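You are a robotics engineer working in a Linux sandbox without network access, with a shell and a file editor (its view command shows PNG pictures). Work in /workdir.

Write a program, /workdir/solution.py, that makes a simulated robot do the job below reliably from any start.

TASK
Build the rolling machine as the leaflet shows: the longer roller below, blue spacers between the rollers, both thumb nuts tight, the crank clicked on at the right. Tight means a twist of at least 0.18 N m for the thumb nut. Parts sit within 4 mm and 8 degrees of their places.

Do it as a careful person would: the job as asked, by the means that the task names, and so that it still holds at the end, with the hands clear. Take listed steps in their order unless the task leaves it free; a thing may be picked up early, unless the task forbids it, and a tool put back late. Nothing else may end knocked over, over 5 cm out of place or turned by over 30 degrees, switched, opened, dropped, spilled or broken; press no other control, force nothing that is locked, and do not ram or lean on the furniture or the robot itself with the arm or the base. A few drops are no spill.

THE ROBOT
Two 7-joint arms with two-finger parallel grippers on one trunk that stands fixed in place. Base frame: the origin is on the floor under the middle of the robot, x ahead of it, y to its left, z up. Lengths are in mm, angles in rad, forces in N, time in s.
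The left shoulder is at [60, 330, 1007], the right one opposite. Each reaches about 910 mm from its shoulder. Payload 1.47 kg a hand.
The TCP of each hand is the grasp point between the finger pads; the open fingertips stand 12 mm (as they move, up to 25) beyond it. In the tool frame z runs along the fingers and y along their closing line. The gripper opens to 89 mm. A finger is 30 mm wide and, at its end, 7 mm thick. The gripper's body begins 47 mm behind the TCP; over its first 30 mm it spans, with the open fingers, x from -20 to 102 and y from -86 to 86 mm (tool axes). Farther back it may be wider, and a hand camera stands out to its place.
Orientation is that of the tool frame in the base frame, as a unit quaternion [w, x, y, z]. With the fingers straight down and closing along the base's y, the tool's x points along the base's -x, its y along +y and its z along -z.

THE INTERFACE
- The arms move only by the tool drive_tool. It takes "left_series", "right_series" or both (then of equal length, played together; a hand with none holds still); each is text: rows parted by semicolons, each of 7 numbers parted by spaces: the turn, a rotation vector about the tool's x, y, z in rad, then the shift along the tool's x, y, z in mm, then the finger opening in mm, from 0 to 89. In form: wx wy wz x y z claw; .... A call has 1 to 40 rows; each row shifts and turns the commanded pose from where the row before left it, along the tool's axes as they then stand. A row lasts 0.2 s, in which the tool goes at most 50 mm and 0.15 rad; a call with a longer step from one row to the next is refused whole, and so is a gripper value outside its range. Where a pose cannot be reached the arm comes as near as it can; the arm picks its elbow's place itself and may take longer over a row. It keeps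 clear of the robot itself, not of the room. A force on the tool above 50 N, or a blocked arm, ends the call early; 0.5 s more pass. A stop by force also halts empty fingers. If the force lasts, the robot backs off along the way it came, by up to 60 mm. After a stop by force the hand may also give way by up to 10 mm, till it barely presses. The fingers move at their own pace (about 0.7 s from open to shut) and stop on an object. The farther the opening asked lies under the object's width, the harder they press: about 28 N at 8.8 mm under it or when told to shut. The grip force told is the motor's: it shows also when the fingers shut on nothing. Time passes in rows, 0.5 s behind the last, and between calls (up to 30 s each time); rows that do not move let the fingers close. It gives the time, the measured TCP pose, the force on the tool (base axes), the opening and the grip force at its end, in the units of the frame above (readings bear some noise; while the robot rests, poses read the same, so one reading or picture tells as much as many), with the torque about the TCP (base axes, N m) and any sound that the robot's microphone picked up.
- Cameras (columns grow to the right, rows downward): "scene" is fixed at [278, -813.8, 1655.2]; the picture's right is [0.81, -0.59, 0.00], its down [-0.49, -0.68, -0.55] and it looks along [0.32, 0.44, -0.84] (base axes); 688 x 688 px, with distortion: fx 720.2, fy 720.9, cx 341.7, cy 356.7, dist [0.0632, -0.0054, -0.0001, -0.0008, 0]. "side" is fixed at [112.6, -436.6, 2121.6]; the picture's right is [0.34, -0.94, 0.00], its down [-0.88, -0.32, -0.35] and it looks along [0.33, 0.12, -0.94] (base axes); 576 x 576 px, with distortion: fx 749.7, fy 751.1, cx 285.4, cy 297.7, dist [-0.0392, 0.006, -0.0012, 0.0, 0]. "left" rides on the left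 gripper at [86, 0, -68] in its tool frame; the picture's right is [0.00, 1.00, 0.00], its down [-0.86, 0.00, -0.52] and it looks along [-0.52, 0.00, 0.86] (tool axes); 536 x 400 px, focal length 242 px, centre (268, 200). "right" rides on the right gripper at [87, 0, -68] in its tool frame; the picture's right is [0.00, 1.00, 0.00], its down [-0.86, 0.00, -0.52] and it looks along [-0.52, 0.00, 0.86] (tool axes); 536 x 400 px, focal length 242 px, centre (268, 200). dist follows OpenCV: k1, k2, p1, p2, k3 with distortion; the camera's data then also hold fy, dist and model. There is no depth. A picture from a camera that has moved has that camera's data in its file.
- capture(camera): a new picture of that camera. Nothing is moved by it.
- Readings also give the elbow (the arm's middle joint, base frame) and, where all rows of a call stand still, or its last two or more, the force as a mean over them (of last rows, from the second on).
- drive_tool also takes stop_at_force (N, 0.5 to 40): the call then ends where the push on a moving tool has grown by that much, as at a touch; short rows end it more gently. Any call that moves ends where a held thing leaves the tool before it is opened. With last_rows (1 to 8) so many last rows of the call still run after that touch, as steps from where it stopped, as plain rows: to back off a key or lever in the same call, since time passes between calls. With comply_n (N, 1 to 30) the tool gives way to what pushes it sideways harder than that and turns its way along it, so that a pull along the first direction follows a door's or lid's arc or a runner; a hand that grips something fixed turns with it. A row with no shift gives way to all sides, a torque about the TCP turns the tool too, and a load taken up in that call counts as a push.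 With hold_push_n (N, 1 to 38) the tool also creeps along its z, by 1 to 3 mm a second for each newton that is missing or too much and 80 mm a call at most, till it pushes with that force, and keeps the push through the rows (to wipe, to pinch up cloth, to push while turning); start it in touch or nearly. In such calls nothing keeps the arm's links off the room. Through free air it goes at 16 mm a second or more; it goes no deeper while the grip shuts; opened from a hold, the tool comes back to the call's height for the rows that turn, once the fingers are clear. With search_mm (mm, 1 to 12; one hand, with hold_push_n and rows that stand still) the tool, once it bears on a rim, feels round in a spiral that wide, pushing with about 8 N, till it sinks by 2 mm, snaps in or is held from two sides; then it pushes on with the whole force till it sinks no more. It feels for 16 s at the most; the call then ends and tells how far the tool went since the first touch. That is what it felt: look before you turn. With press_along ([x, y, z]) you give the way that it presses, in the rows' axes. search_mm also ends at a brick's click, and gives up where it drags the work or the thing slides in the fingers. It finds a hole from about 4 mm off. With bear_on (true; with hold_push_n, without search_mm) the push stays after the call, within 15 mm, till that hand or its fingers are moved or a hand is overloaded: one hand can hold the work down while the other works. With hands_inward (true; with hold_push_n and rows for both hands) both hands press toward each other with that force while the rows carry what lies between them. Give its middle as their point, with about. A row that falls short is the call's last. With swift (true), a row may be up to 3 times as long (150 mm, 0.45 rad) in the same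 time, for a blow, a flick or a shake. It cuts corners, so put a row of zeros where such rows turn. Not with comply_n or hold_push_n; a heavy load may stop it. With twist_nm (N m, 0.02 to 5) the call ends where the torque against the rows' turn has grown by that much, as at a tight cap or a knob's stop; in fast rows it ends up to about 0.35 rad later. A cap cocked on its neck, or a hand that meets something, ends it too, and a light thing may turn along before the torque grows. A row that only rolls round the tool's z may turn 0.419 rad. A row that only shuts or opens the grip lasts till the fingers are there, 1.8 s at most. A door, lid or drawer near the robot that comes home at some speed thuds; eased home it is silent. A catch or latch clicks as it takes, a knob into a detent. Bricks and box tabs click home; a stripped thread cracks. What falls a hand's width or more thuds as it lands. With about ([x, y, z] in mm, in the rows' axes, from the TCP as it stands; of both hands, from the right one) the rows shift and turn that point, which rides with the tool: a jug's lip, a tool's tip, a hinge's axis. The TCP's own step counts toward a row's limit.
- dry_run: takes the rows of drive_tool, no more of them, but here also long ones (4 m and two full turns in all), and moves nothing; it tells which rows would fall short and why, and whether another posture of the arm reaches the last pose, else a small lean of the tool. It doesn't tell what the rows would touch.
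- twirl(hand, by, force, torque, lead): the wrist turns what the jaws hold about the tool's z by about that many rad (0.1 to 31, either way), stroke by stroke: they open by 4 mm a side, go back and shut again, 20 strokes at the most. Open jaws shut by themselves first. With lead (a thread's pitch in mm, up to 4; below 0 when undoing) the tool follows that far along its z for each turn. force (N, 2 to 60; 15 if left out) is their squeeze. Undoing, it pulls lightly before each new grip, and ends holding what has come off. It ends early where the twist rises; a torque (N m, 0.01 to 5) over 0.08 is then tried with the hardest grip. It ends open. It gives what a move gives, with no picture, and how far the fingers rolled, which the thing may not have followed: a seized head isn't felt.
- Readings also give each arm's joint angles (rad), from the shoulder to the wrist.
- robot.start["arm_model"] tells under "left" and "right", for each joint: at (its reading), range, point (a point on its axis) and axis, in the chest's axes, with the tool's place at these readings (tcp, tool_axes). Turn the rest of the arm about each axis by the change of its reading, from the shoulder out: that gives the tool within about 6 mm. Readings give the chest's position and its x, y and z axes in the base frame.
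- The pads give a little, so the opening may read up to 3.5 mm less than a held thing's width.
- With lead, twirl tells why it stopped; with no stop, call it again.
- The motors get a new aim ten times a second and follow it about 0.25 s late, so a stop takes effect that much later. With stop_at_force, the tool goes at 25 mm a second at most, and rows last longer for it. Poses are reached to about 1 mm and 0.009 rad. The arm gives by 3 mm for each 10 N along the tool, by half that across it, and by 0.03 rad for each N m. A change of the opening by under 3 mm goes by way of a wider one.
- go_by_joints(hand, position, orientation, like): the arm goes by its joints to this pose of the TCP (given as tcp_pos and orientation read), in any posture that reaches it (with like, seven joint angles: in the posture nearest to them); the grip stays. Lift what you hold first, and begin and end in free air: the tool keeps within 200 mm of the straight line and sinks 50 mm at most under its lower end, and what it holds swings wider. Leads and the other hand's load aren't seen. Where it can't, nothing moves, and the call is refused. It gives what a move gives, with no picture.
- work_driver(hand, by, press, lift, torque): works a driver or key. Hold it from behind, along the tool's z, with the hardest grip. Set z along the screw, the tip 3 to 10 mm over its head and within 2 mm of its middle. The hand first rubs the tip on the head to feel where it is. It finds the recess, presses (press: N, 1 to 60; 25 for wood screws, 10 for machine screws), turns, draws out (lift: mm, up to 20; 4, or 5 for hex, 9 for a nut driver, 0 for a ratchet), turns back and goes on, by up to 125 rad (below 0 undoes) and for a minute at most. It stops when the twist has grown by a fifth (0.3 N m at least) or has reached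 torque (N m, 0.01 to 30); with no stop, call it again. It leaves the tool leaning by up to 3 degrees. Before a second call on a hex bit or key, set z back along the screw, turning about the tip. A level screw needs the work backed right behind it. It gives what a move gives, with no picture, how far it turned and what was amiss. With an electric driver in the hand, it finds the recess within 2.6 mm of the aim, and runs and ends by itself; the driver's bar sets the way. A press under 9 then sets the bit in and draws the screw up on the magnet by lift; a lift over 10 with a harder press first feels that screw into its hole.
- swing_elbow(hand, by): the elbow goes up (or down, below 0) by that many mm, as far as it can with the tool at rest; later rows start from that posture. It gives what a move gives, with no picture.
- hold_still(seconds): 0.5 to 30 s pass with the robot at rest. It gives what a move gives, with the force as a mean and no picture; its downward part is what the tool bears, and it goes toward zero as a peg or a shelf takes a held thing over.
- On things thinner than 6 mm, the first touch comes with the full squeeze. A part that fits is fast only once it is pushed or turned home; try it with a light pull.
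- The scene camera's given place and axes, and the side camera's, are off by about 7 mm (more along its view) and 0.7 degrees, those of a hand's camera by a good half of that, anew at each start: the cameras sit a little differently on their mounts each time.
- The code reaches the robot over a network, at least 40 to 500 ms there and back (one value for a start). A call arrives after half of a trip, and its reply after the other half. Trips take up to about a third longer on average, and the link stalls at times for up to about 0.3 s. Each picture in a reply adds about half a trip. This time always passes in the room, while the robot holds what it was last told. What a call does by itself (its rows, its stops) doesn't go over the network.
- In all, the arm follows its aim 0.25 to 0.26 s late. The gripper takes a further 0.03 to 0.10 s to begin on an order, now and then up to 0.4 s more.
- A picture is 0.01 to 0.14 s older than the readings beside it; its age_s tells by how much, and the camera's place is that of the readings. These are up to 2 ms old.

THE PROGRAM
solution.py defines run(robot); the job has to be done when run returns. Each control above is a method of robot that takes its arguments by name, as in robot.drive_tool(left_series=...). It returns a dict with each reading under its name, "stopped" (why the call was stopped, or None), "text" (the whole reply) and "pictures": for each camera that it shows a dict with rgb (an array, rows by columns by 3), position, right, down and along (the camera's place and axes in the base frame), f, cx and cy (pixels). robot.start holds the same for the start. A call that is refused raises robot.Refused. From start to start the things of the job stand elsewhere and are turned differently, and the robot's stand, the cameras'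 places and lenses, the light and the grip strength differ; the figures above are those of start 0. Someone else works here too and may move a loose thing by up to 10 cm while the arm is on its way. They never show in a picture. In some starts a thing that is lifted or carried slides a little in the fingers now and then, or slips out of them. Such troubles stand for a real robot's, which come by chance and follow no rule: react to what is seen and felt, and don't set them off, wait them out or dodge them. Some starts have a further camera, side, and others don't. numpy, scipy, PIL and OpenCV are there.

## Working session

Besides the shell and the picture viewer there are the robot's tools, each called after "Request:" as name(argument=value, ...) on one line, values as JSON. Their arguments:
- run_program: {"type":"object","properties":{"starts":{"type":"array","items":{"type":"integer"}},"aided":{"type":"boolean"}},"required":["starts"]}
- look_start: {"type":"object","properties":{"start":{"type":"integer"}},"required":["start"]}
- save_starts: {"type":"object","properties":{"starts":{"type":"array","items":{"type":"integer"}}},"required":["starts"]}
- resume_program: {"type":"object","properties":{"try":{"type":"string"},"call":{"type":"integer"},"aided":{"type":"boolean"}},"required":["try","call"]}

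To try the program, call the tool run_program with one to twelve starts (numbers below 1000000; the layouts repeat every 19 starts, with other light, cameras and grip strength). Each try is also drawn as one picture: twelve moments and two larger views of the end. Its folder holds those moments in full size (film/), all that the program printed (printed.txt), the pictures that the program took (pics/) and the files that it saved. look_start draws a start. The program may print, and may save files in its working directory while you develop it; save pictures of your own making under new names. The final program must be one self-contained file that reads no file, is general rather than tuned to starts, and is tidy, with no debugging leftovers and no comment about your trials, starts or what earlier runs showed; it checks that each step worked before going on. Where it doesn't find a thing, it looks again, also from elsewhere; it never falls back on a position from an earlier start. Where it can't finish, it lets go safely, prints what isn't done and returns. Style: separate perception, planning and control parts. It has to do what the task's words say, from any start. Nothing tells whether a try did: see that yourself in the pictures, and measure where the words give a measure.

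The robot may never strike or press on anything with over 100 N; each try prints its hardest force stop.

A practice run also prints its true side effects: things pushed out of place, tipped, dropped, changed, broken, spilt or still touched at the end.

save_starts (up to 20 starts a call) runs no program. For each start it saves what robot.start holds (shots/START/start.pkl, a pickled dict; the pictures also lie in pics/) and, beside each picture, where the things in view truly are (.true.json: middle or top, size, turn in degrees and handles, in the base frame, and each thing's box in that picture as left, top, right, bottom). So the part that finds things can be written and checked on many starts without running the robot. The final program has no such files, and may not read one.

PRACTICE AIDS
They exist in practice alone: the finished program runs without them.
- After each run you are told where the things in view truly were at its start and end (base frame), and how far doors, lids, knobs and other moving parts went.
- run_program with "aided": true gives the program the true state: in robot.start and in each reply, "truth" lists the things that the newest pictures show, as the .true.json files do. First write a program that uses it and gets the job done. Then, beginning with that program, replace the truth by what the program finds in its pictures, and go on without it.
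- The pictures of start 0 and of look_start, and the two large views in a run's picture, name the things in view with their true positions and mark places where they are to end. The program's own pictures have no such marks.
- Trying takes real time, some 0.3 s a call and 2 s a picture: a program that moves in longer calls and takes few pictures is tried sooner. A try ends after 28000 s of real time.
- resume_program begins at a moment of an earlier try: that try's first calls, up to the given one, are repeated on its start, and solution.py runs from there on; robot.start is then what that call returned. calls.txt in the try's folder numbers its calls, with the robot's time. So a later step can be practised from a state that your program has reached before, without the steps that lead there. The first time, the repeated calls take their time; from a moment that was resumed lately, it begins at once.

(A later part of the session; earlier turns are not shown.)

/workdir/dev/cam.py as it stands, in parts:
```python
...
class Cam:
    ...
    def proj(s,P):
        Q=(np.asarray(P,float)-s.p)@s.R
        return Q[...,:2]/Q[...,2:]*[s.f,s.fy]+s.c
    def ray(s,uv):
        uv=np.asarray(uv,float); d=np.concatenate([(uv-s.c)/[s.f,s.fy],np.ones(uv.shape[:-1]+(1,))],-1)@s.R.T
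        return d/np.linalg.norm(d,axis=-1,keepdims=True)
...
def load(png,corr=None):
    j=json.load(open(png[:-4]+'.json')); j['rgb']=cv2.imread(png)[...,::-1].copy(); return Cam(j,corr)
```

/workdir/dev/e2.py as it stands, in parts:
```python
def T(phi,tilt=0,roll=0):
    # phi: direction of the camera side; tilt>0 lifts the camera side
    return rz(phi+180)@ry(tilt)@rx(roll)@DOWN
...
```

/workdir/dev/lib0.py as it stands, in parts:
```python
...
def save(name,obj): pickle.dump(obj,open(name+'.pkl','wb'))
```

View /workdir/pics/a.png

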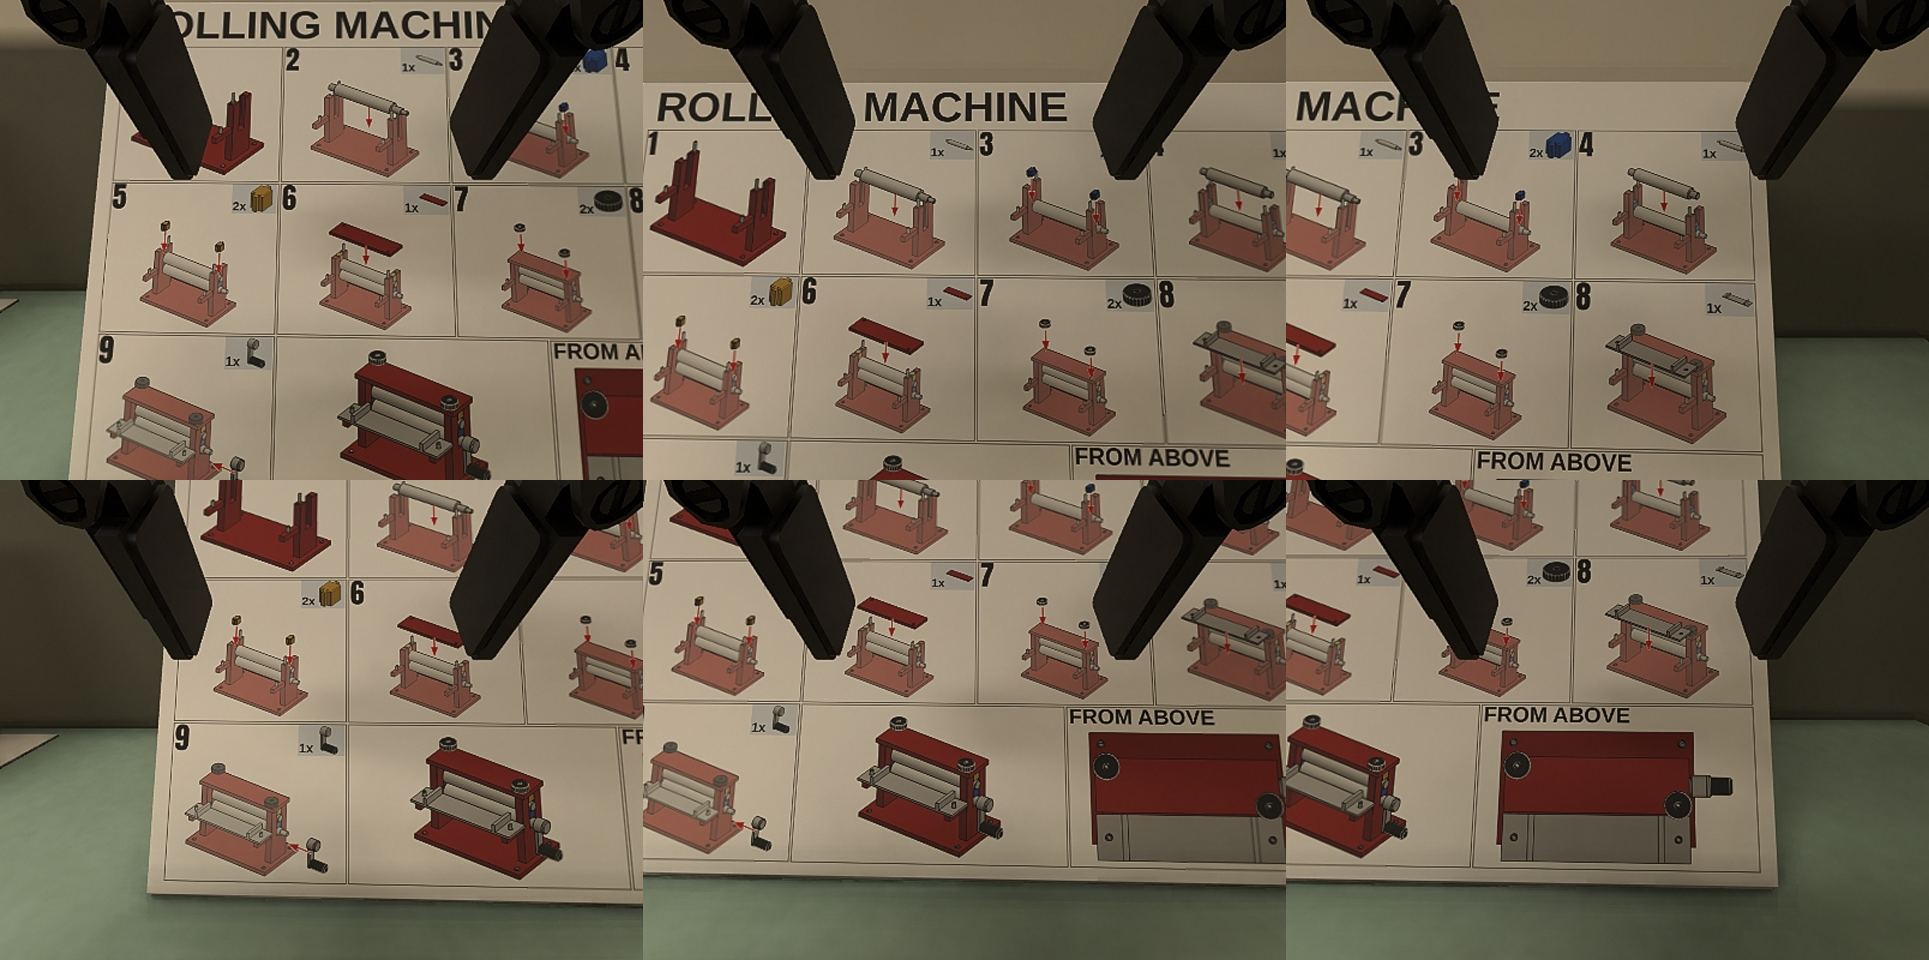

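View /workdir/pics/b.png

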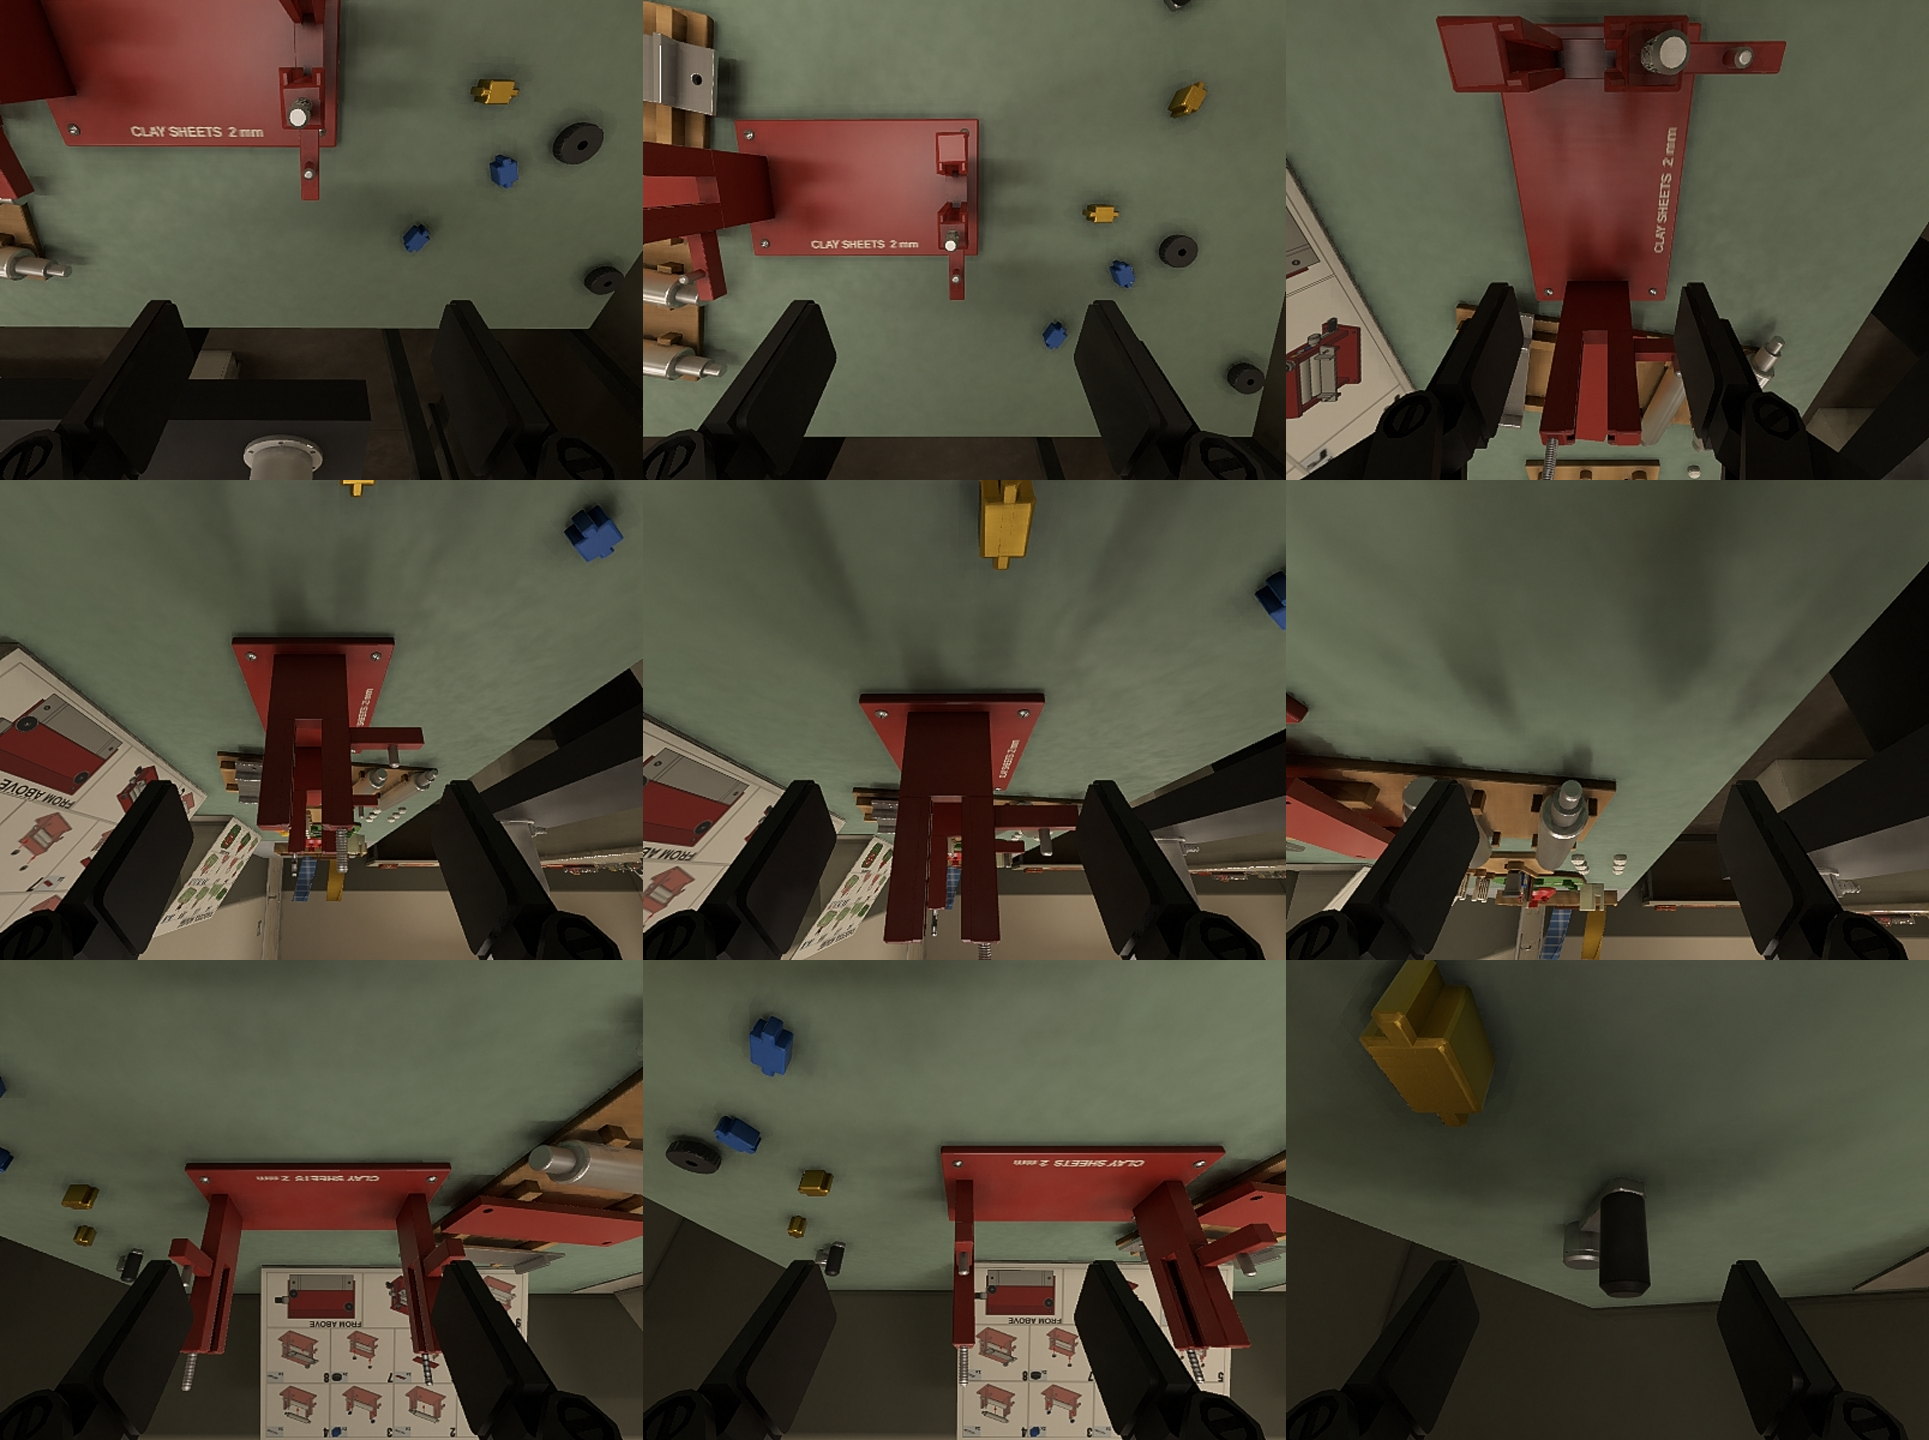

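```bash
cd /workdir; cat > dev/ba.py <<'E'
import sys; sys.path.insert(0,'dev')
from cam import *
from scipy.optimize import least_squares
S=pickle.load(open('runs/003_start0/shots.pkl','rb'))+pickle.load(open('runs/002_start0/shots.pkl','rb'))
P=[s['pictures']['right'] for s in S]
sift=cv2.SIFT_create(contrastThreshold=0.02)
F=[]
for p in P:
    g=cv2.resize(cv2.cvtColor(p['rgb'],cv2.COLOR_RGB2GRAY),None,fx=2,fy=2,interpolation=cv2.INTER_CUBIC)
    k,d=sift.detectAndCompute(g,None); F.append(((np.array([x.pt for x in k])-0.25+0.5)/2-0.5,d))
M=[]
bf=cv2.BFMatcher()
C=[Cam(p) for p in P]
def epi(a,b,ua,ub):
    da,db=a.ray(ua),b.ray(ub); t=b.p-a.p; t/=np.linalg.norm(t)
    n1=np.cross(t,da); n2=np.cross(t,db)
    return (n1*db).sum(1)/np.sqrt((n1**2).sum(1)+(n2**2).sum(1))*a.f
for i in range(len(P)):
    for j in range(i):
        if np.linalg.norm(C[i].p-C[j].p)<30 or np.linalg.norm(C[i].p-C[j].p)>250: continue
        m=[a for a,b in bf.knnMatch(F[i][1],F[j][1],k=2) if a.distance<0.6*b.distance]
        if len(m)<8: continue
        ua=F[i][0][[x.queryIdx for x in m]]; ub=F[j][0][[x.trainIdx for x in m]]
        ok=(np.abs(epi(C[i],C[j],ua,ub))<6)&(np.linalg.norm(ua-ub,axis=1)>3)
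        if ok.sum()>=8: M.append((i,j,ua[ok][:60],ub[ok][:60]))
print(len(M),sum(len(m[2]) for m in M))
def res(x):
    C=[Cam(p,x) for p in P]
    for c in C: c.c=c.c+x[7:9]
    return np.concatenate([epi(C[i],C[j],a,b) for i,j,a,b in M])
r=least_squares(res,np.zeros(9),loss='cauchy',f_scale=0.3,x_scale=[1,1,1,.005,.005,.005,.005,1,1])
print(np.round(r.x,4),np.median(np.abs(r.fun)),np.median(np.abs(res(np.zeros(9)))))
r=least_squares(lambda x:res(np.r_[x,0,-.5,-.5]),np.zeros(6),loss='cauchy',f_scale=0.3,x_scale=[1,1,1,.005,.005,.005])
print(np.round(r.x,4),np.median(np.abs(r.fun)))
E
python3 dev/ba.py; python3 - <<'E'
import pickle,cv2,numpy as np
S=pickle.load(open('runs/003_start0/shots.pkl','rb'))
im=[s['pictures']['right']['rgb'][...,::-1] for s in S]
g=lambda a:(255*(a/255.)**0.6).astype(np.uint8)
a=cv2.resize(g(im[22][0:100,110:430]),None,fx=5,fy=5,interpolation=cv2.INTER_CUBIC)
b=cv2.resize(g(im[20][0:180,210:310]),None,fx=5,fy=5,interpolation=cv2.INTER_CUBIC)
c=cv2.resize(g(im[21][90:270,210:310]),None,fx=5,fy=5,interpolation=cv2.INTER_CUBIC)
d=cv2.resize(g(im[26][200:380,170:290]),None,fx=5,fy=5,interpolation=cv2.INTER_CUBIC)
cv2.imwrite('pics/a.png',np.vstack([a,np.hstack([b,c,d])]))
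E
```

```text
311 10891
[ 4.20290e+00  7.08400e-01  1.01801e+01 -9.00000e-04 -3.80000e-03
 -4.00000e-04 -8.00000e-04 -2.93900e-01 -6.78400e-01] 0.14444346991797524 0.9804450465663922
[ 4.1074e+00  7.7630e-01  9.9641e+00 -1.4000e-03 -4.2000e-03 -4.0000e-04] 0.14403541827328542
```

View /workdir/pics/a.png

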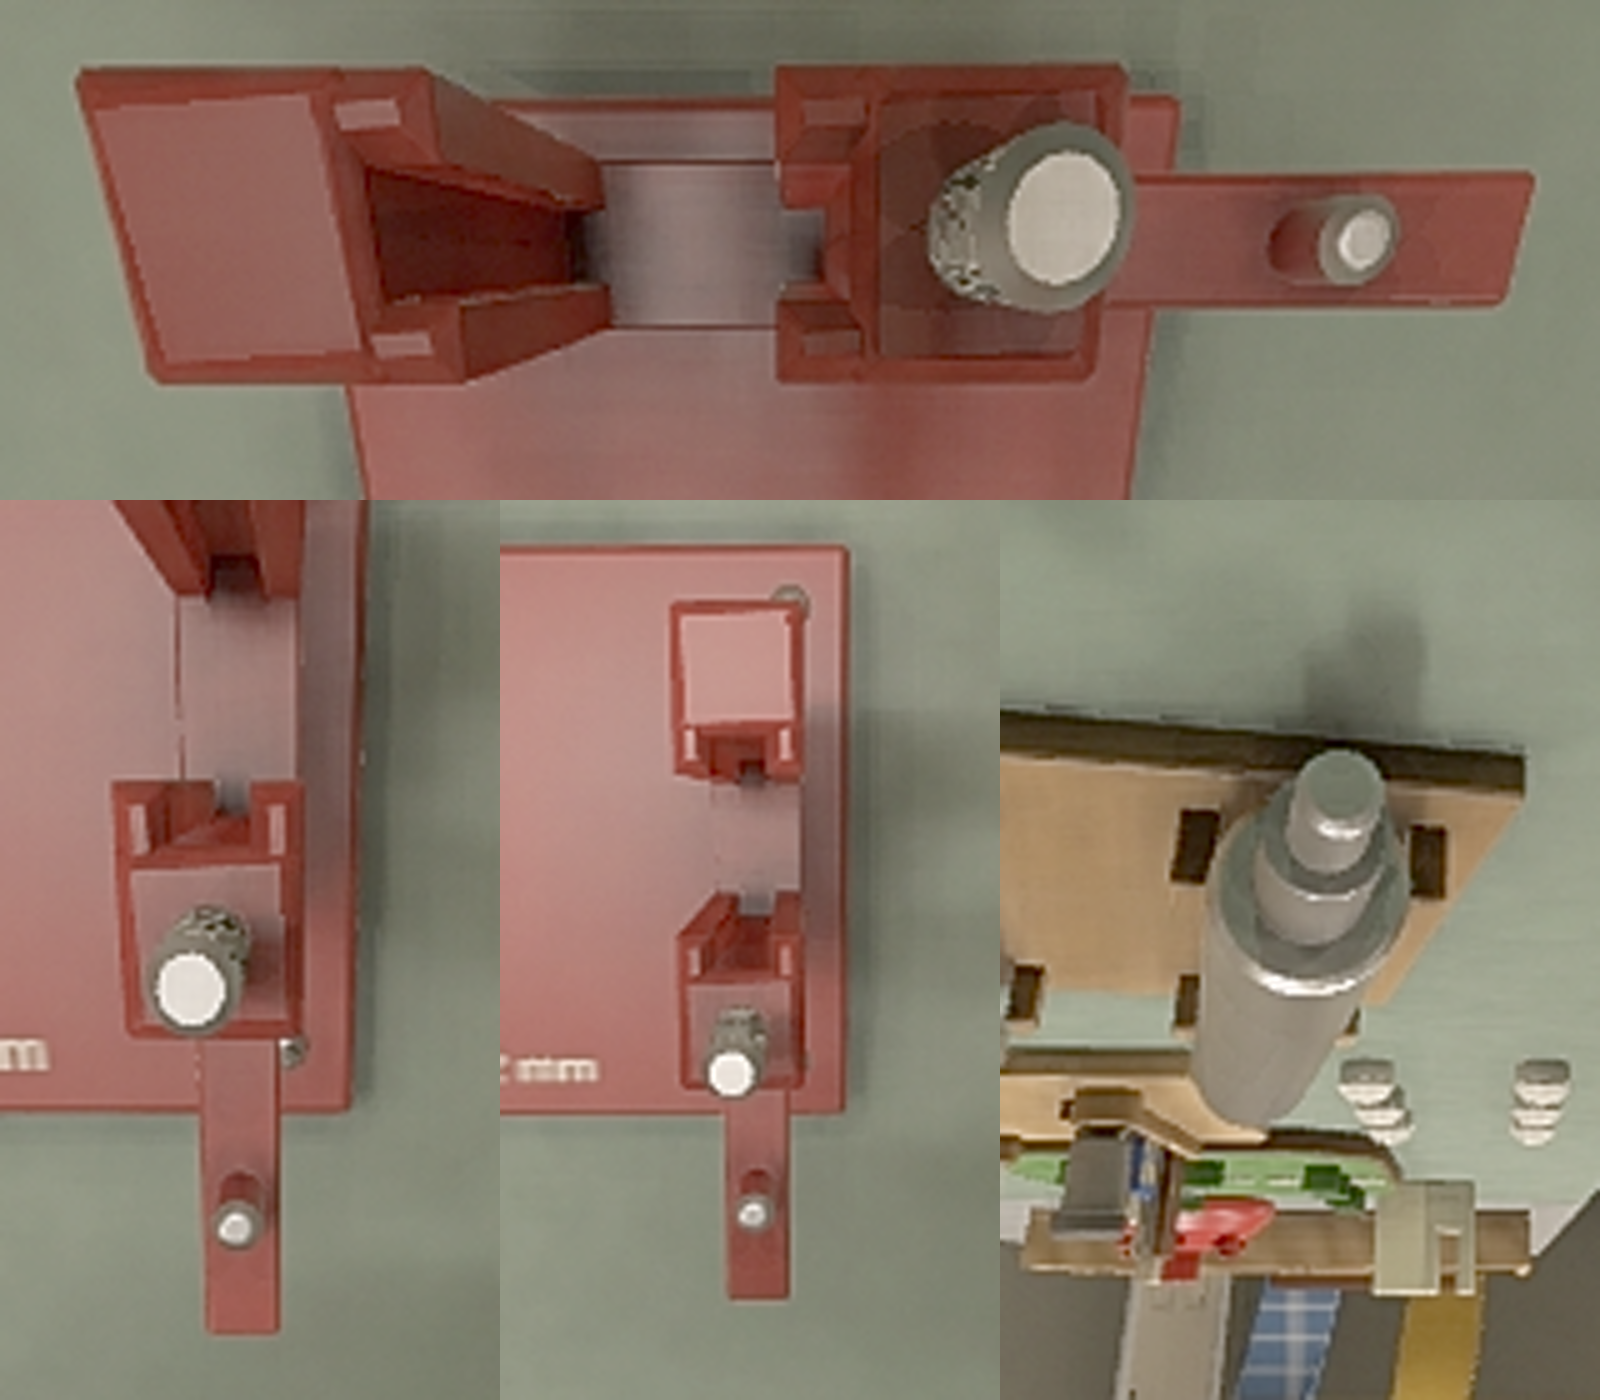

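```bash
cd /workdir; cat > dev/fit.py <<'E'
import sys; sys.path.insert(0,'dev')
from cam import *
import itertools
from scipy.optimize import least_squares
def box(lo,hi,b=0.0):
    lo,hi=np.array(lo,float),np.array(hi,float); c=(lo+hi)/2; h=np.abs(hi-lo)/2
    s=np.array(list(itertools.product((-1,1),repeat=3)))
    return np.concatenate([c+s*(h-b*(1-np.eye(3)[k])) for k in range(3)])
def cyl(c,axis,r,a0,a1,b=0.0,n=32):
    t=np.arange(n)*2*np.pi/n; out=[]
    for rr,a in ((r-b,a0),(r,a0+b),(r,a1-b),(r-b,a1)):
        out.append(np.roll(np.c_[rr*np.cos(t),rr*np.sin(t),np.full(n,a)],axis+1,axis=1))
    return np.concatenate(out)+c
def outline(parts,cam,gap=3.0,occl=()):
    """samples on the union's silhouette: vertex indices, weights, normals"""
    hulls=[];off=0;out=[]
    for V in list(parts)+list(occl):
        uv=cam.proj(V); z=((V-cam.p)@cam.R[:,2])
        if z.min()<5: hulls.append(None); off+=len(V); continue
        idx=cv2.convexHull(uv.astype(np.float32),clockwise=False,returnPoints=False).ravel()
        a=uv[idx]; d=np.roll(a,-1,0)-a; L=np.linalg.norm(d,axis=1); n=np.c_[d[:,1],-d[:,0]]/np.maximum(L,1e-9)[:,None]
        hulls.append((idx+off,a,d,L,n)); off+=len(V)
    for k,h in enumerate(hulls[:len(parts)]):
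        if h is None: continue
        idx,a,d,L,n=h; cum=np.r_[0,np.cumsum(L)]; s=np.arange(gap/2,cum[-1],gap); e=np.searchsorted(cum,s)-1; w=(s-cum[e])/L[e]
        p=a[e]+d[e]*w[:,None]; N=n[e]; ok=(p[:,0]>4)&(p[:,0]<531)&(p[:,1]>4)&(p[:,1]<395)
        for j,o in enumerate(hulls):
            if j==k or o is None: continue
            for q,m in ((p,-0.3),(p+3*N,0.5)):
                ok&=((q@o[4].T)-(o[1]*o[4]).sum(1)).max(1)>m
        out.append((idx[e][ok],np.roll(idx,-1)[e][ok],w[ok],N[ok],p[ok]))
    return [np.concatenate(x) for x in zip(*out)]
def measure(img,p,N,rng,score):
    t=np.arange(-rng-3,rng+3.01,0.5)
    q=(p[:,None]+N[:,None]*t[None,:,None]).astype(np.float32)
    pr=cv2.remap(img,q[...,0],q[...,1],cv2.INTER_LINEAR,borderMode=cv2.BORDER_REPLICATE)
    f=score(pr)
    g=f[:,2:-10]+f[:,3:-9]+f[:,4:-8]-f[:,8:-4]-f[:,9:-3]-f[:,10:-2]
    k=g.argmax(1)+6; st=g.max(1)/3; r=np.arange(len(p))
    W=pr[r[:,None],k[:,None]+np.arange(-6,7)]
    ci,co=W[:,1:3].mean(1),W[:,-3:-1].mean(1); d=ci-co
    u=((W-co[:,None])*d[:,None]).sum(2)/((d*d).sum(1)[:,None]+1e-6)
    off=t[k]+(u[:,3:10].sum(1)-3.5)*0.5
    return off,st,ci,co
def red(c): return np.log((c[...,0]+4)/(c[...,1]+4))
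D0=dict(bx0=-60,bx1=60,by=100,bt=6,py=83,pt=8,pw=27,H=128,sw=9,sb=60,ax0=-77,aw=6,az0=70,az1=80,bev=0.8)
def frame(d):
    b=d['bev']; P=[box([d['bx0'],-d['by'],0],[d['bx1'],d['by'],d['bt']],b)]
    for s in (-1,1):
        y=s*d['py']
        P.append(box([-d['pw'],y-d['pt'],0],[d['pw'],y+d['pt'],d['sb']],b))
        for u in (-1,1): P.append(box([u*d['sw'],y-d['pt'],0],[u*d['pw'],y+d['pt'],d['H']],b))
        P.append(box([d['ax0'],y-d['aw'],d['az0']],[-d['pw']+2,y+d['aw'],d['az1']],b))
    return P
def place(P,x):
    R=Rot.from_euler('z',x[3]).as_matrix(); return [V@R.T+x[:3] for V in P]
def mk(p,c):
    c=Cam(p,c); c.c=c.c-0.5; return c
if __name__=='__main__':
    S=pickle.load(open('runs/003_start0/shots.pkl','rb')); S2=pickle.load(open('runs/002_start0/shots.pkl','rb'))
    P=[s['pictures']['right'] for s in S[6:25]+S[27:29]+S2[2:6]]
    I=[p['rgb'].astype(np.float32) for p in P]
    keys=list(D0); x=np.r_[4.1,.78,9.96,-.0014,-.0042,-.0004,604,-302,740,0,[D0[k] for k in keys]]
    def geo(x): return place(frame(dict(zip(keys,x[10:]))),x[6:10])
    for rng in (14,10,8,6,4,3,2,2):
        G=geo(x); obs=[]
        for p,im in zip(P,I):
            i,j,w,N,q=outline(G,mk(p,x[:6]))
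            off,st,ci,co=measure(im,q,N,rng,red)
            ok=(st>0.3)&(red(co)<0.05)&(co[:,1]>35)
            obs.append((i[ok],j[ok],w[ok,None],N[ok],(q+N*off[:,None])[ok]))
        def res(x):
            V=np.concatenate(geo(x))
            return np.concatenate([((mk(p,x[:6]).proj(V[i]*(1-w)+V[j]*w)-q)*N).sum(1) for p,(i,j,w,N,q) in zip(P,obs)])
        r=least_squares(res,x,loss='cauchy',f_scale=rng/6,x_scale='jac',max_nfev=15); x=r.x
        print(rng,len(r.fun),np.median(np.abs(r.fun)))
    print(np.round(x[:10],4)); print({k:round(float(v),2) for k,v in zip(keys,x[10:])})
    k=0
    for o in obs:
        f=r.fun[k:k+len(o[0])]; k+=len(f); print(len(f),round(np.median(np.abs(f)),2),round(np.median(f),2),end=' | ')
    G=geo(x); T=[]
    for n in (1,5,9,16,17,19):
        im=cv2.resize(P[n]['rgb'][...,::-1],None,fx=1.2,fy=1.2); i,j,w,N,q=outline(G,mk(P[n],x[:6]))
        for a in q: cv2.circle(im,tuple(np.int32(((a+.5)*1.2-.5)*16)),8,(0,255,255),-1,cv2.LINE_AA,4)
        T.append(im)
    cv2.imwrite('pics/a.png',np.vstack([np.hstack(T[:3]),np.hstack(T[3:])]))
    np.save('dev/x0.npy',x)
E
time python3 dev/fit.py
```

```text
14 5689 3.951197147369392
10 5550 3.8335263133048834
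8 5315 3.7150406837463392
6 4969 3.5485657453537054
4 4001 2.8133248090744183
3 3393 2.256943464279175
2 2611 0.8303444385528749
2 2611 0.8303444385528749
[ 4.10e+00  7.80e-01  9.96e+00 -1.40e-03 -4.20e-03 -4.00e-04  6.04e+02
 -3.02e+02  7.40e+02  0.00e+00]
{'bx0': -60.0, 'bx1': 60.0, 'by': 100.0, 'bt': 6.0, 'py': 83.0, 'pt': 8.0, 'pw': 27.0, 'H': 128.0, 'sw': 9.0, 'sb': 60.0, 'ax0': -77.0, 'aw': 6.0, 'az0': 70.0, 'az1': 80.0, 'bev': 0.8}
63 0.35 -0.34 | 85 0.46 -0.39 | 97 0.59 -0.29 | 75 0.85 -0.74 | 108 0.73 -0.12 | 83 0.36 -0.36 | 142 1.51 0.43 | 115 0.79 -0.61 | 151 2.18 0.39 | 204 2.2 -0.07 | 132 2.27 0.15 | 108 0.42 0.01 | 86 0.45 0.4 | 81 0.46 -0.36 | 45 2.56 -0.37 | 119 0.78 -0.38 | 78 0.48 -0.37 | 114 2.4 2.01 | 92 2.52 2.5 | 145 2.66 2.46 | 86 1.1 -0.64 | 77 0.67 -0.64 | 127 0.63 -0.5 | 113 0.92 -0.38 | 85 0.57 -0.52 | 
real	0m5.912s
user	0m6.518s
sys	0m0.274s
```

View /workdir/pics/a.png

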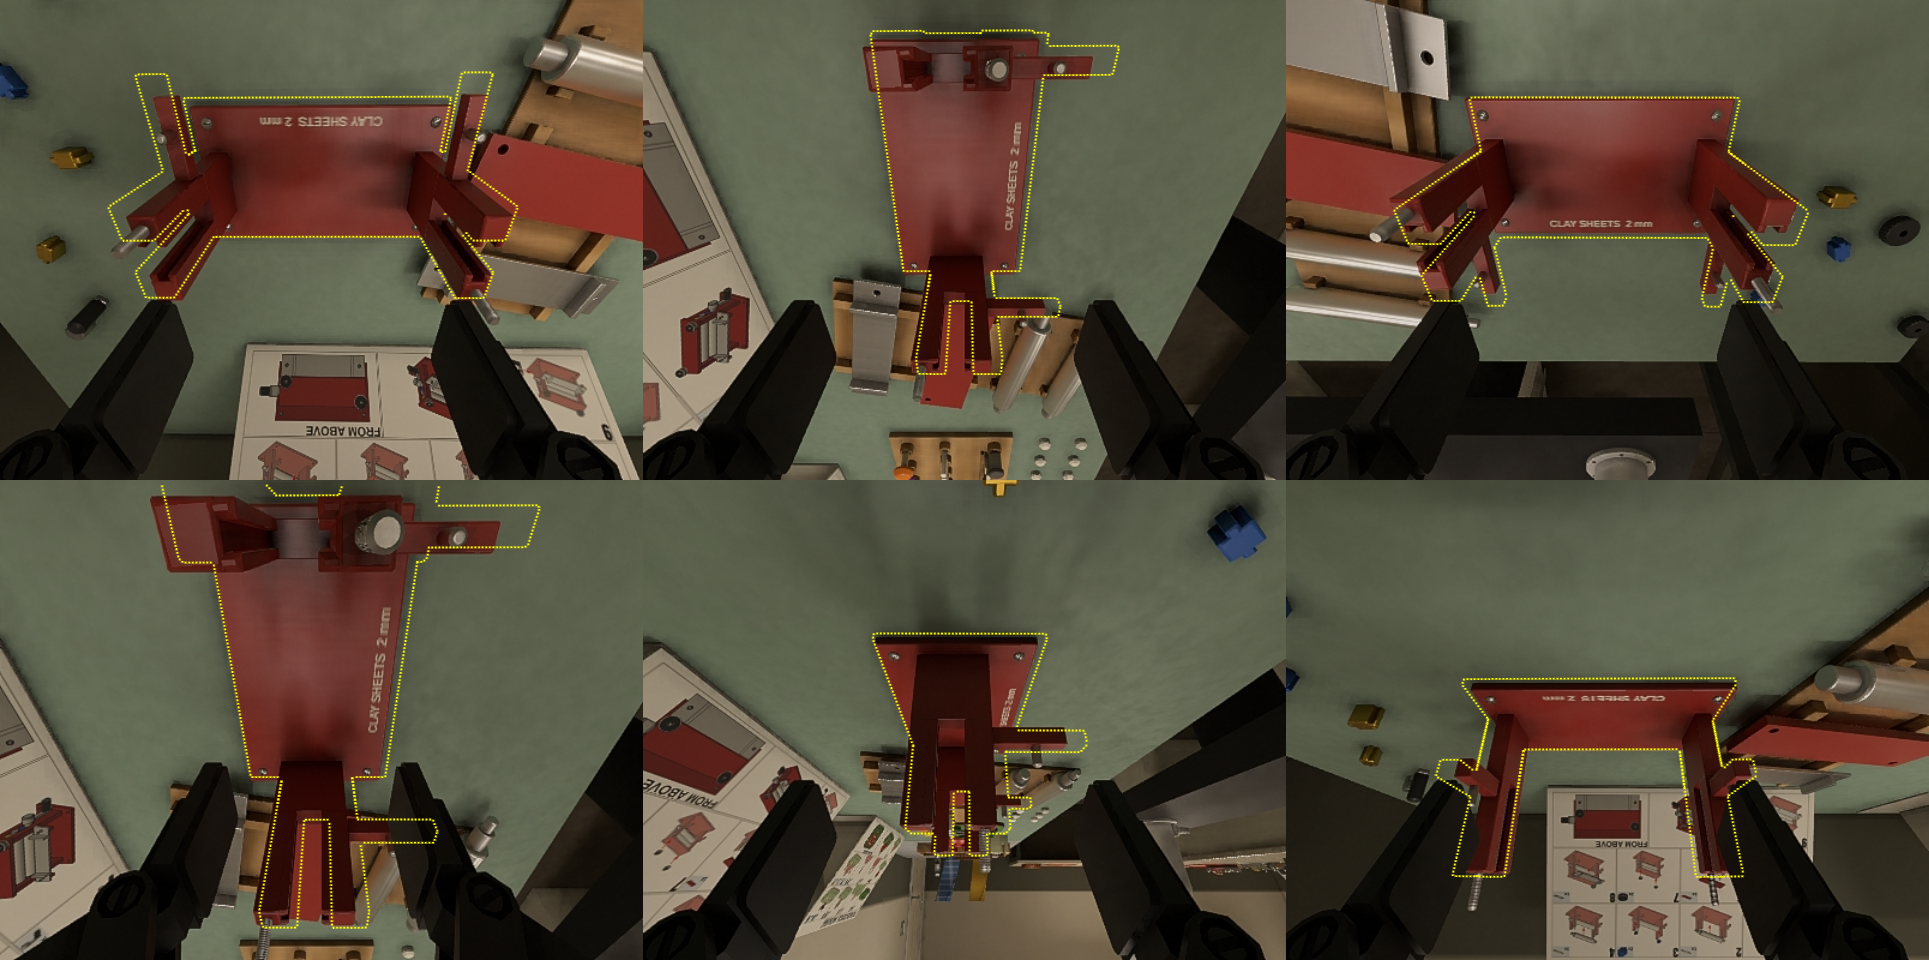

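```bash
cd /workdir; python3 - <<'E'
s=open('dev/fit.py').read()
s=s.replace("def mk(p,c):","""class Res: pass
def gn(fun,x,sc,scale,it=3,x0=None):
    x=x.copy(); sc=np.asarray(sc,float); x0=x.copy() if x0 is None else x0
    for _ in range(it):
        r=fun(x); J=np.array([(fun(x+np.eye(len(x))[k]*sc[k]*1e-3)-r)*1e3 for k in range(len(x))]).T
        w=1/(1+(r/scale)**2)
        H=J.T@(J*w[:,None])+np.eye(len(x))
        x-=sc*np.linalg.solve(H,J.T@(w*r)+(x-x0)/sc)
    R=Res(); R.x=x; R.fun=fun(x); R.sd=np.sqrt(np.diag(np.linalg.inv(H)))*sc; return R
def mk(p,c):""")
s=s.replace("r=least_squares(res,x,loss='cauchy',f_scale=rng/6,x_scale='jac',max_nfev=15); x=r.x","r=gn(res,x,[3,3,3,.01,.01,.01,3,3,3,.01]+[3]*(len(keys)-1)+[.3],rng/5); x=r.x")
s=s.replace("D0=dict(bx0=-60,bx1=60,by=100,bt=6,py=83,pt=8,pw=27,H=128,sw=9,sb=60,ax0=-77,aw=6,az0=70,az1=80,bev=0.8)","D0=dict(bx0=-58,bx1=58,by=97,bt=6,py=82,pt=7,pw=27,H=126,sw=9,sb=56,ax0=-72,aw=5,az0=70,az1=78,bev=0.8)").replace("604,-302,740,0,","607,-302,740,0,")
s=s.replace("np.round(x[:10],4)","list(np.round(x[:10],4).tolist()),np.round(r.sd,2)").replace("(14,10,8,6,4,3,2,2)","(14,10,8,6,4,3,3,3,2,2,2)")
open('dev/fit.py','w').write(s)
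E
time python3 dev/fit.py
```

```text
14 5902 0.21355860312140273
10 6240 0.19518234049906502
8 6294 0.19386341704692753
6 6364 0.19282612229827095
4 6434 0.19474463685348115
3 6461 0.19072111124224012
3 6459 0.19150141765871503
3 6459 0.19126993605794101
2 6477 0.18917292878601755
2 6481 0.1889514014681023
2 6479 0.18785019920620494
[4.1052, 0.9842, 9.5345, -0.0016, -0.0047, 0.0014, 609.4295, -298.6398, 740.165, -0.0013] [0.07 0.12 0.19 0.   0.   0.   0.03 0.02 0.15 0.   0.05 0.06 0.06 0.2
 0.04 0.03 0.05 0.17 0.07 0.35 0.08 0.04 0.15 0.2  0.08]
{'bx0': -59.87, 'bx1': 54.73, 'by': 99.95, 'bt': 6.85, 'py': 83.22, 'pt': 6.98, 'pw': 25.86, 'H': 125.55, 'sw': 8.59, 'sb': 60.97, 'ax0': -72.02, 'aw': 4.96, 'az0': 65.65, 'az1': 77.07, 'bev': 0.49}
180 0.12 0.11 | 335 0.16 0.04 | 199 0.13 0.02 | 249 0.22 -0.07 | 204 0.21 0.04 | 248 0.17 -0.14 | 198 0.19 0.0 | 259 0.24 -0.1 | 208 0.18 -0.0 | 328 0.16 0.04 | 243 0.17 0.06 | 321 0.16 -0.02 | 260 0.22 -0.03 | 369 0.12 0.0 | 189 0.21 0.05 | 260 0.23 -0.06 | 346 0.19 -0.08 | 153 0.15 0.04 | 135 0.23 0.06 | 249 0.19 -0.01 | 212 0.15 -0.08 | 394 0.18 0.04 | 281 0.23 0.07 | 268 0.23 0.11 | 391 0.37 0.13 | 
real	0m12.244s
user	0m14.365s
sys	0m0.589s
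```

```bash
cd /workdir; cat > dev/meas.py <<'E'
import sys; sys.path.insert(0,'dev')
from fit import *
x=np.load('dev/x0.npy'); corr=x[:6]; F=x[6:10]
S=pickle.load(open('runs/003_start0/shots.pkl','rb')); S2=pickle.load(open('runs/002_start0/shots.pkl','rb'))
C=[mk(s['pictures']['right'],corr) for s in S]; C2=[mk(s['pictures']['right'],corr) for s in S2]
def rect(c,o,ex,ey,w,h,k=10,tick=5,gam=0.6):
    u,v=np.meshgrid(np.arange(-w*k,w*k)/k,np.arange(-h*k,h*k)/k)
    q=c.proj(np.array(o)+u[...,None]*np.array(ex)+v[...,None]*np.array(ey)).astype(np.float32)
    im=cv2.remap(c.rgb,q[...,0],q[...,1],cv2.INTER_CUBIC)[...,::-1]; im=(255*(im/255.)**gam).astype(np.uint8).copy()
    for a in range(-(w//tick)*tick,w+1,tick):
        for b in range(-(h//tick)*tick,h+1,tick):
            cv2.circle(im,(int((a+w)*k),int((b+h)*k)),2 if a==0 or b==0 else 1,(0,255,255),-1)
        if a%(2*tick)==0: cv2.putText(im,str(a),(int((a+w)*k)-8,12),0,0.4,(255,255,0),1)
    return im
def ax(d): d=np.radians(d); return np.array([np.cos(d),np.sin(d),0]),np.array([np.sin(d),-np.cos(d),0])
def stack(rows):
    R=[]
    for r in rows:
        h=max(i.shape[0] for i in r); R.append(np.hstack([np.pad(i,((0,h-i.shape[0]),(0,4),(0,0))) for i in r]))
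    w=max(i.shape[1] for i in R); return np.vstack([np.pad(i,((0,4),(0,w-i.shape[1]),(0,0))) for i in R])
if __name__=='__main__':
    X,Y,Z=np.eye(3)
    r1=[rect(C[22],F[:3]+[0,-83.2,125.3],X,-Y,32,12,k=16),rect(C[23],F[:3]+[-20,-83.2,110],X,-Z,45,50,k=7)]
    r2=[rect(C2[9],[472,-472,754],*ax(-122+90),16,12,k=16),rect(C2[11],[677,-565,758],*ax(69+90),16,12,k=16),rect(C2[10],[554,-575,754],X,-Y,18,18,k=12)]
    r3=[rect(C2[13],[466,-67,762],*ax(-102),110,20,k=8)]
    cv2.imwrite('pics/a.png',stack([r1,r2,r3]))
    r1=[rect(C2[14],[614,-89,768],*ax(-102),100,33,k=8)]
    r2=[rect(C[15],[707,-109,764],*ax(-102),100,28,k=8)]
    r3=[rect(C2[6],[707,-109,764],*ax(-102),100,28,k=8)]
    cv2.imwrite('pics/b.png',stack([r1,r2,r3]))
E
python3 dev/meas.py
```

```text
(no output)
```

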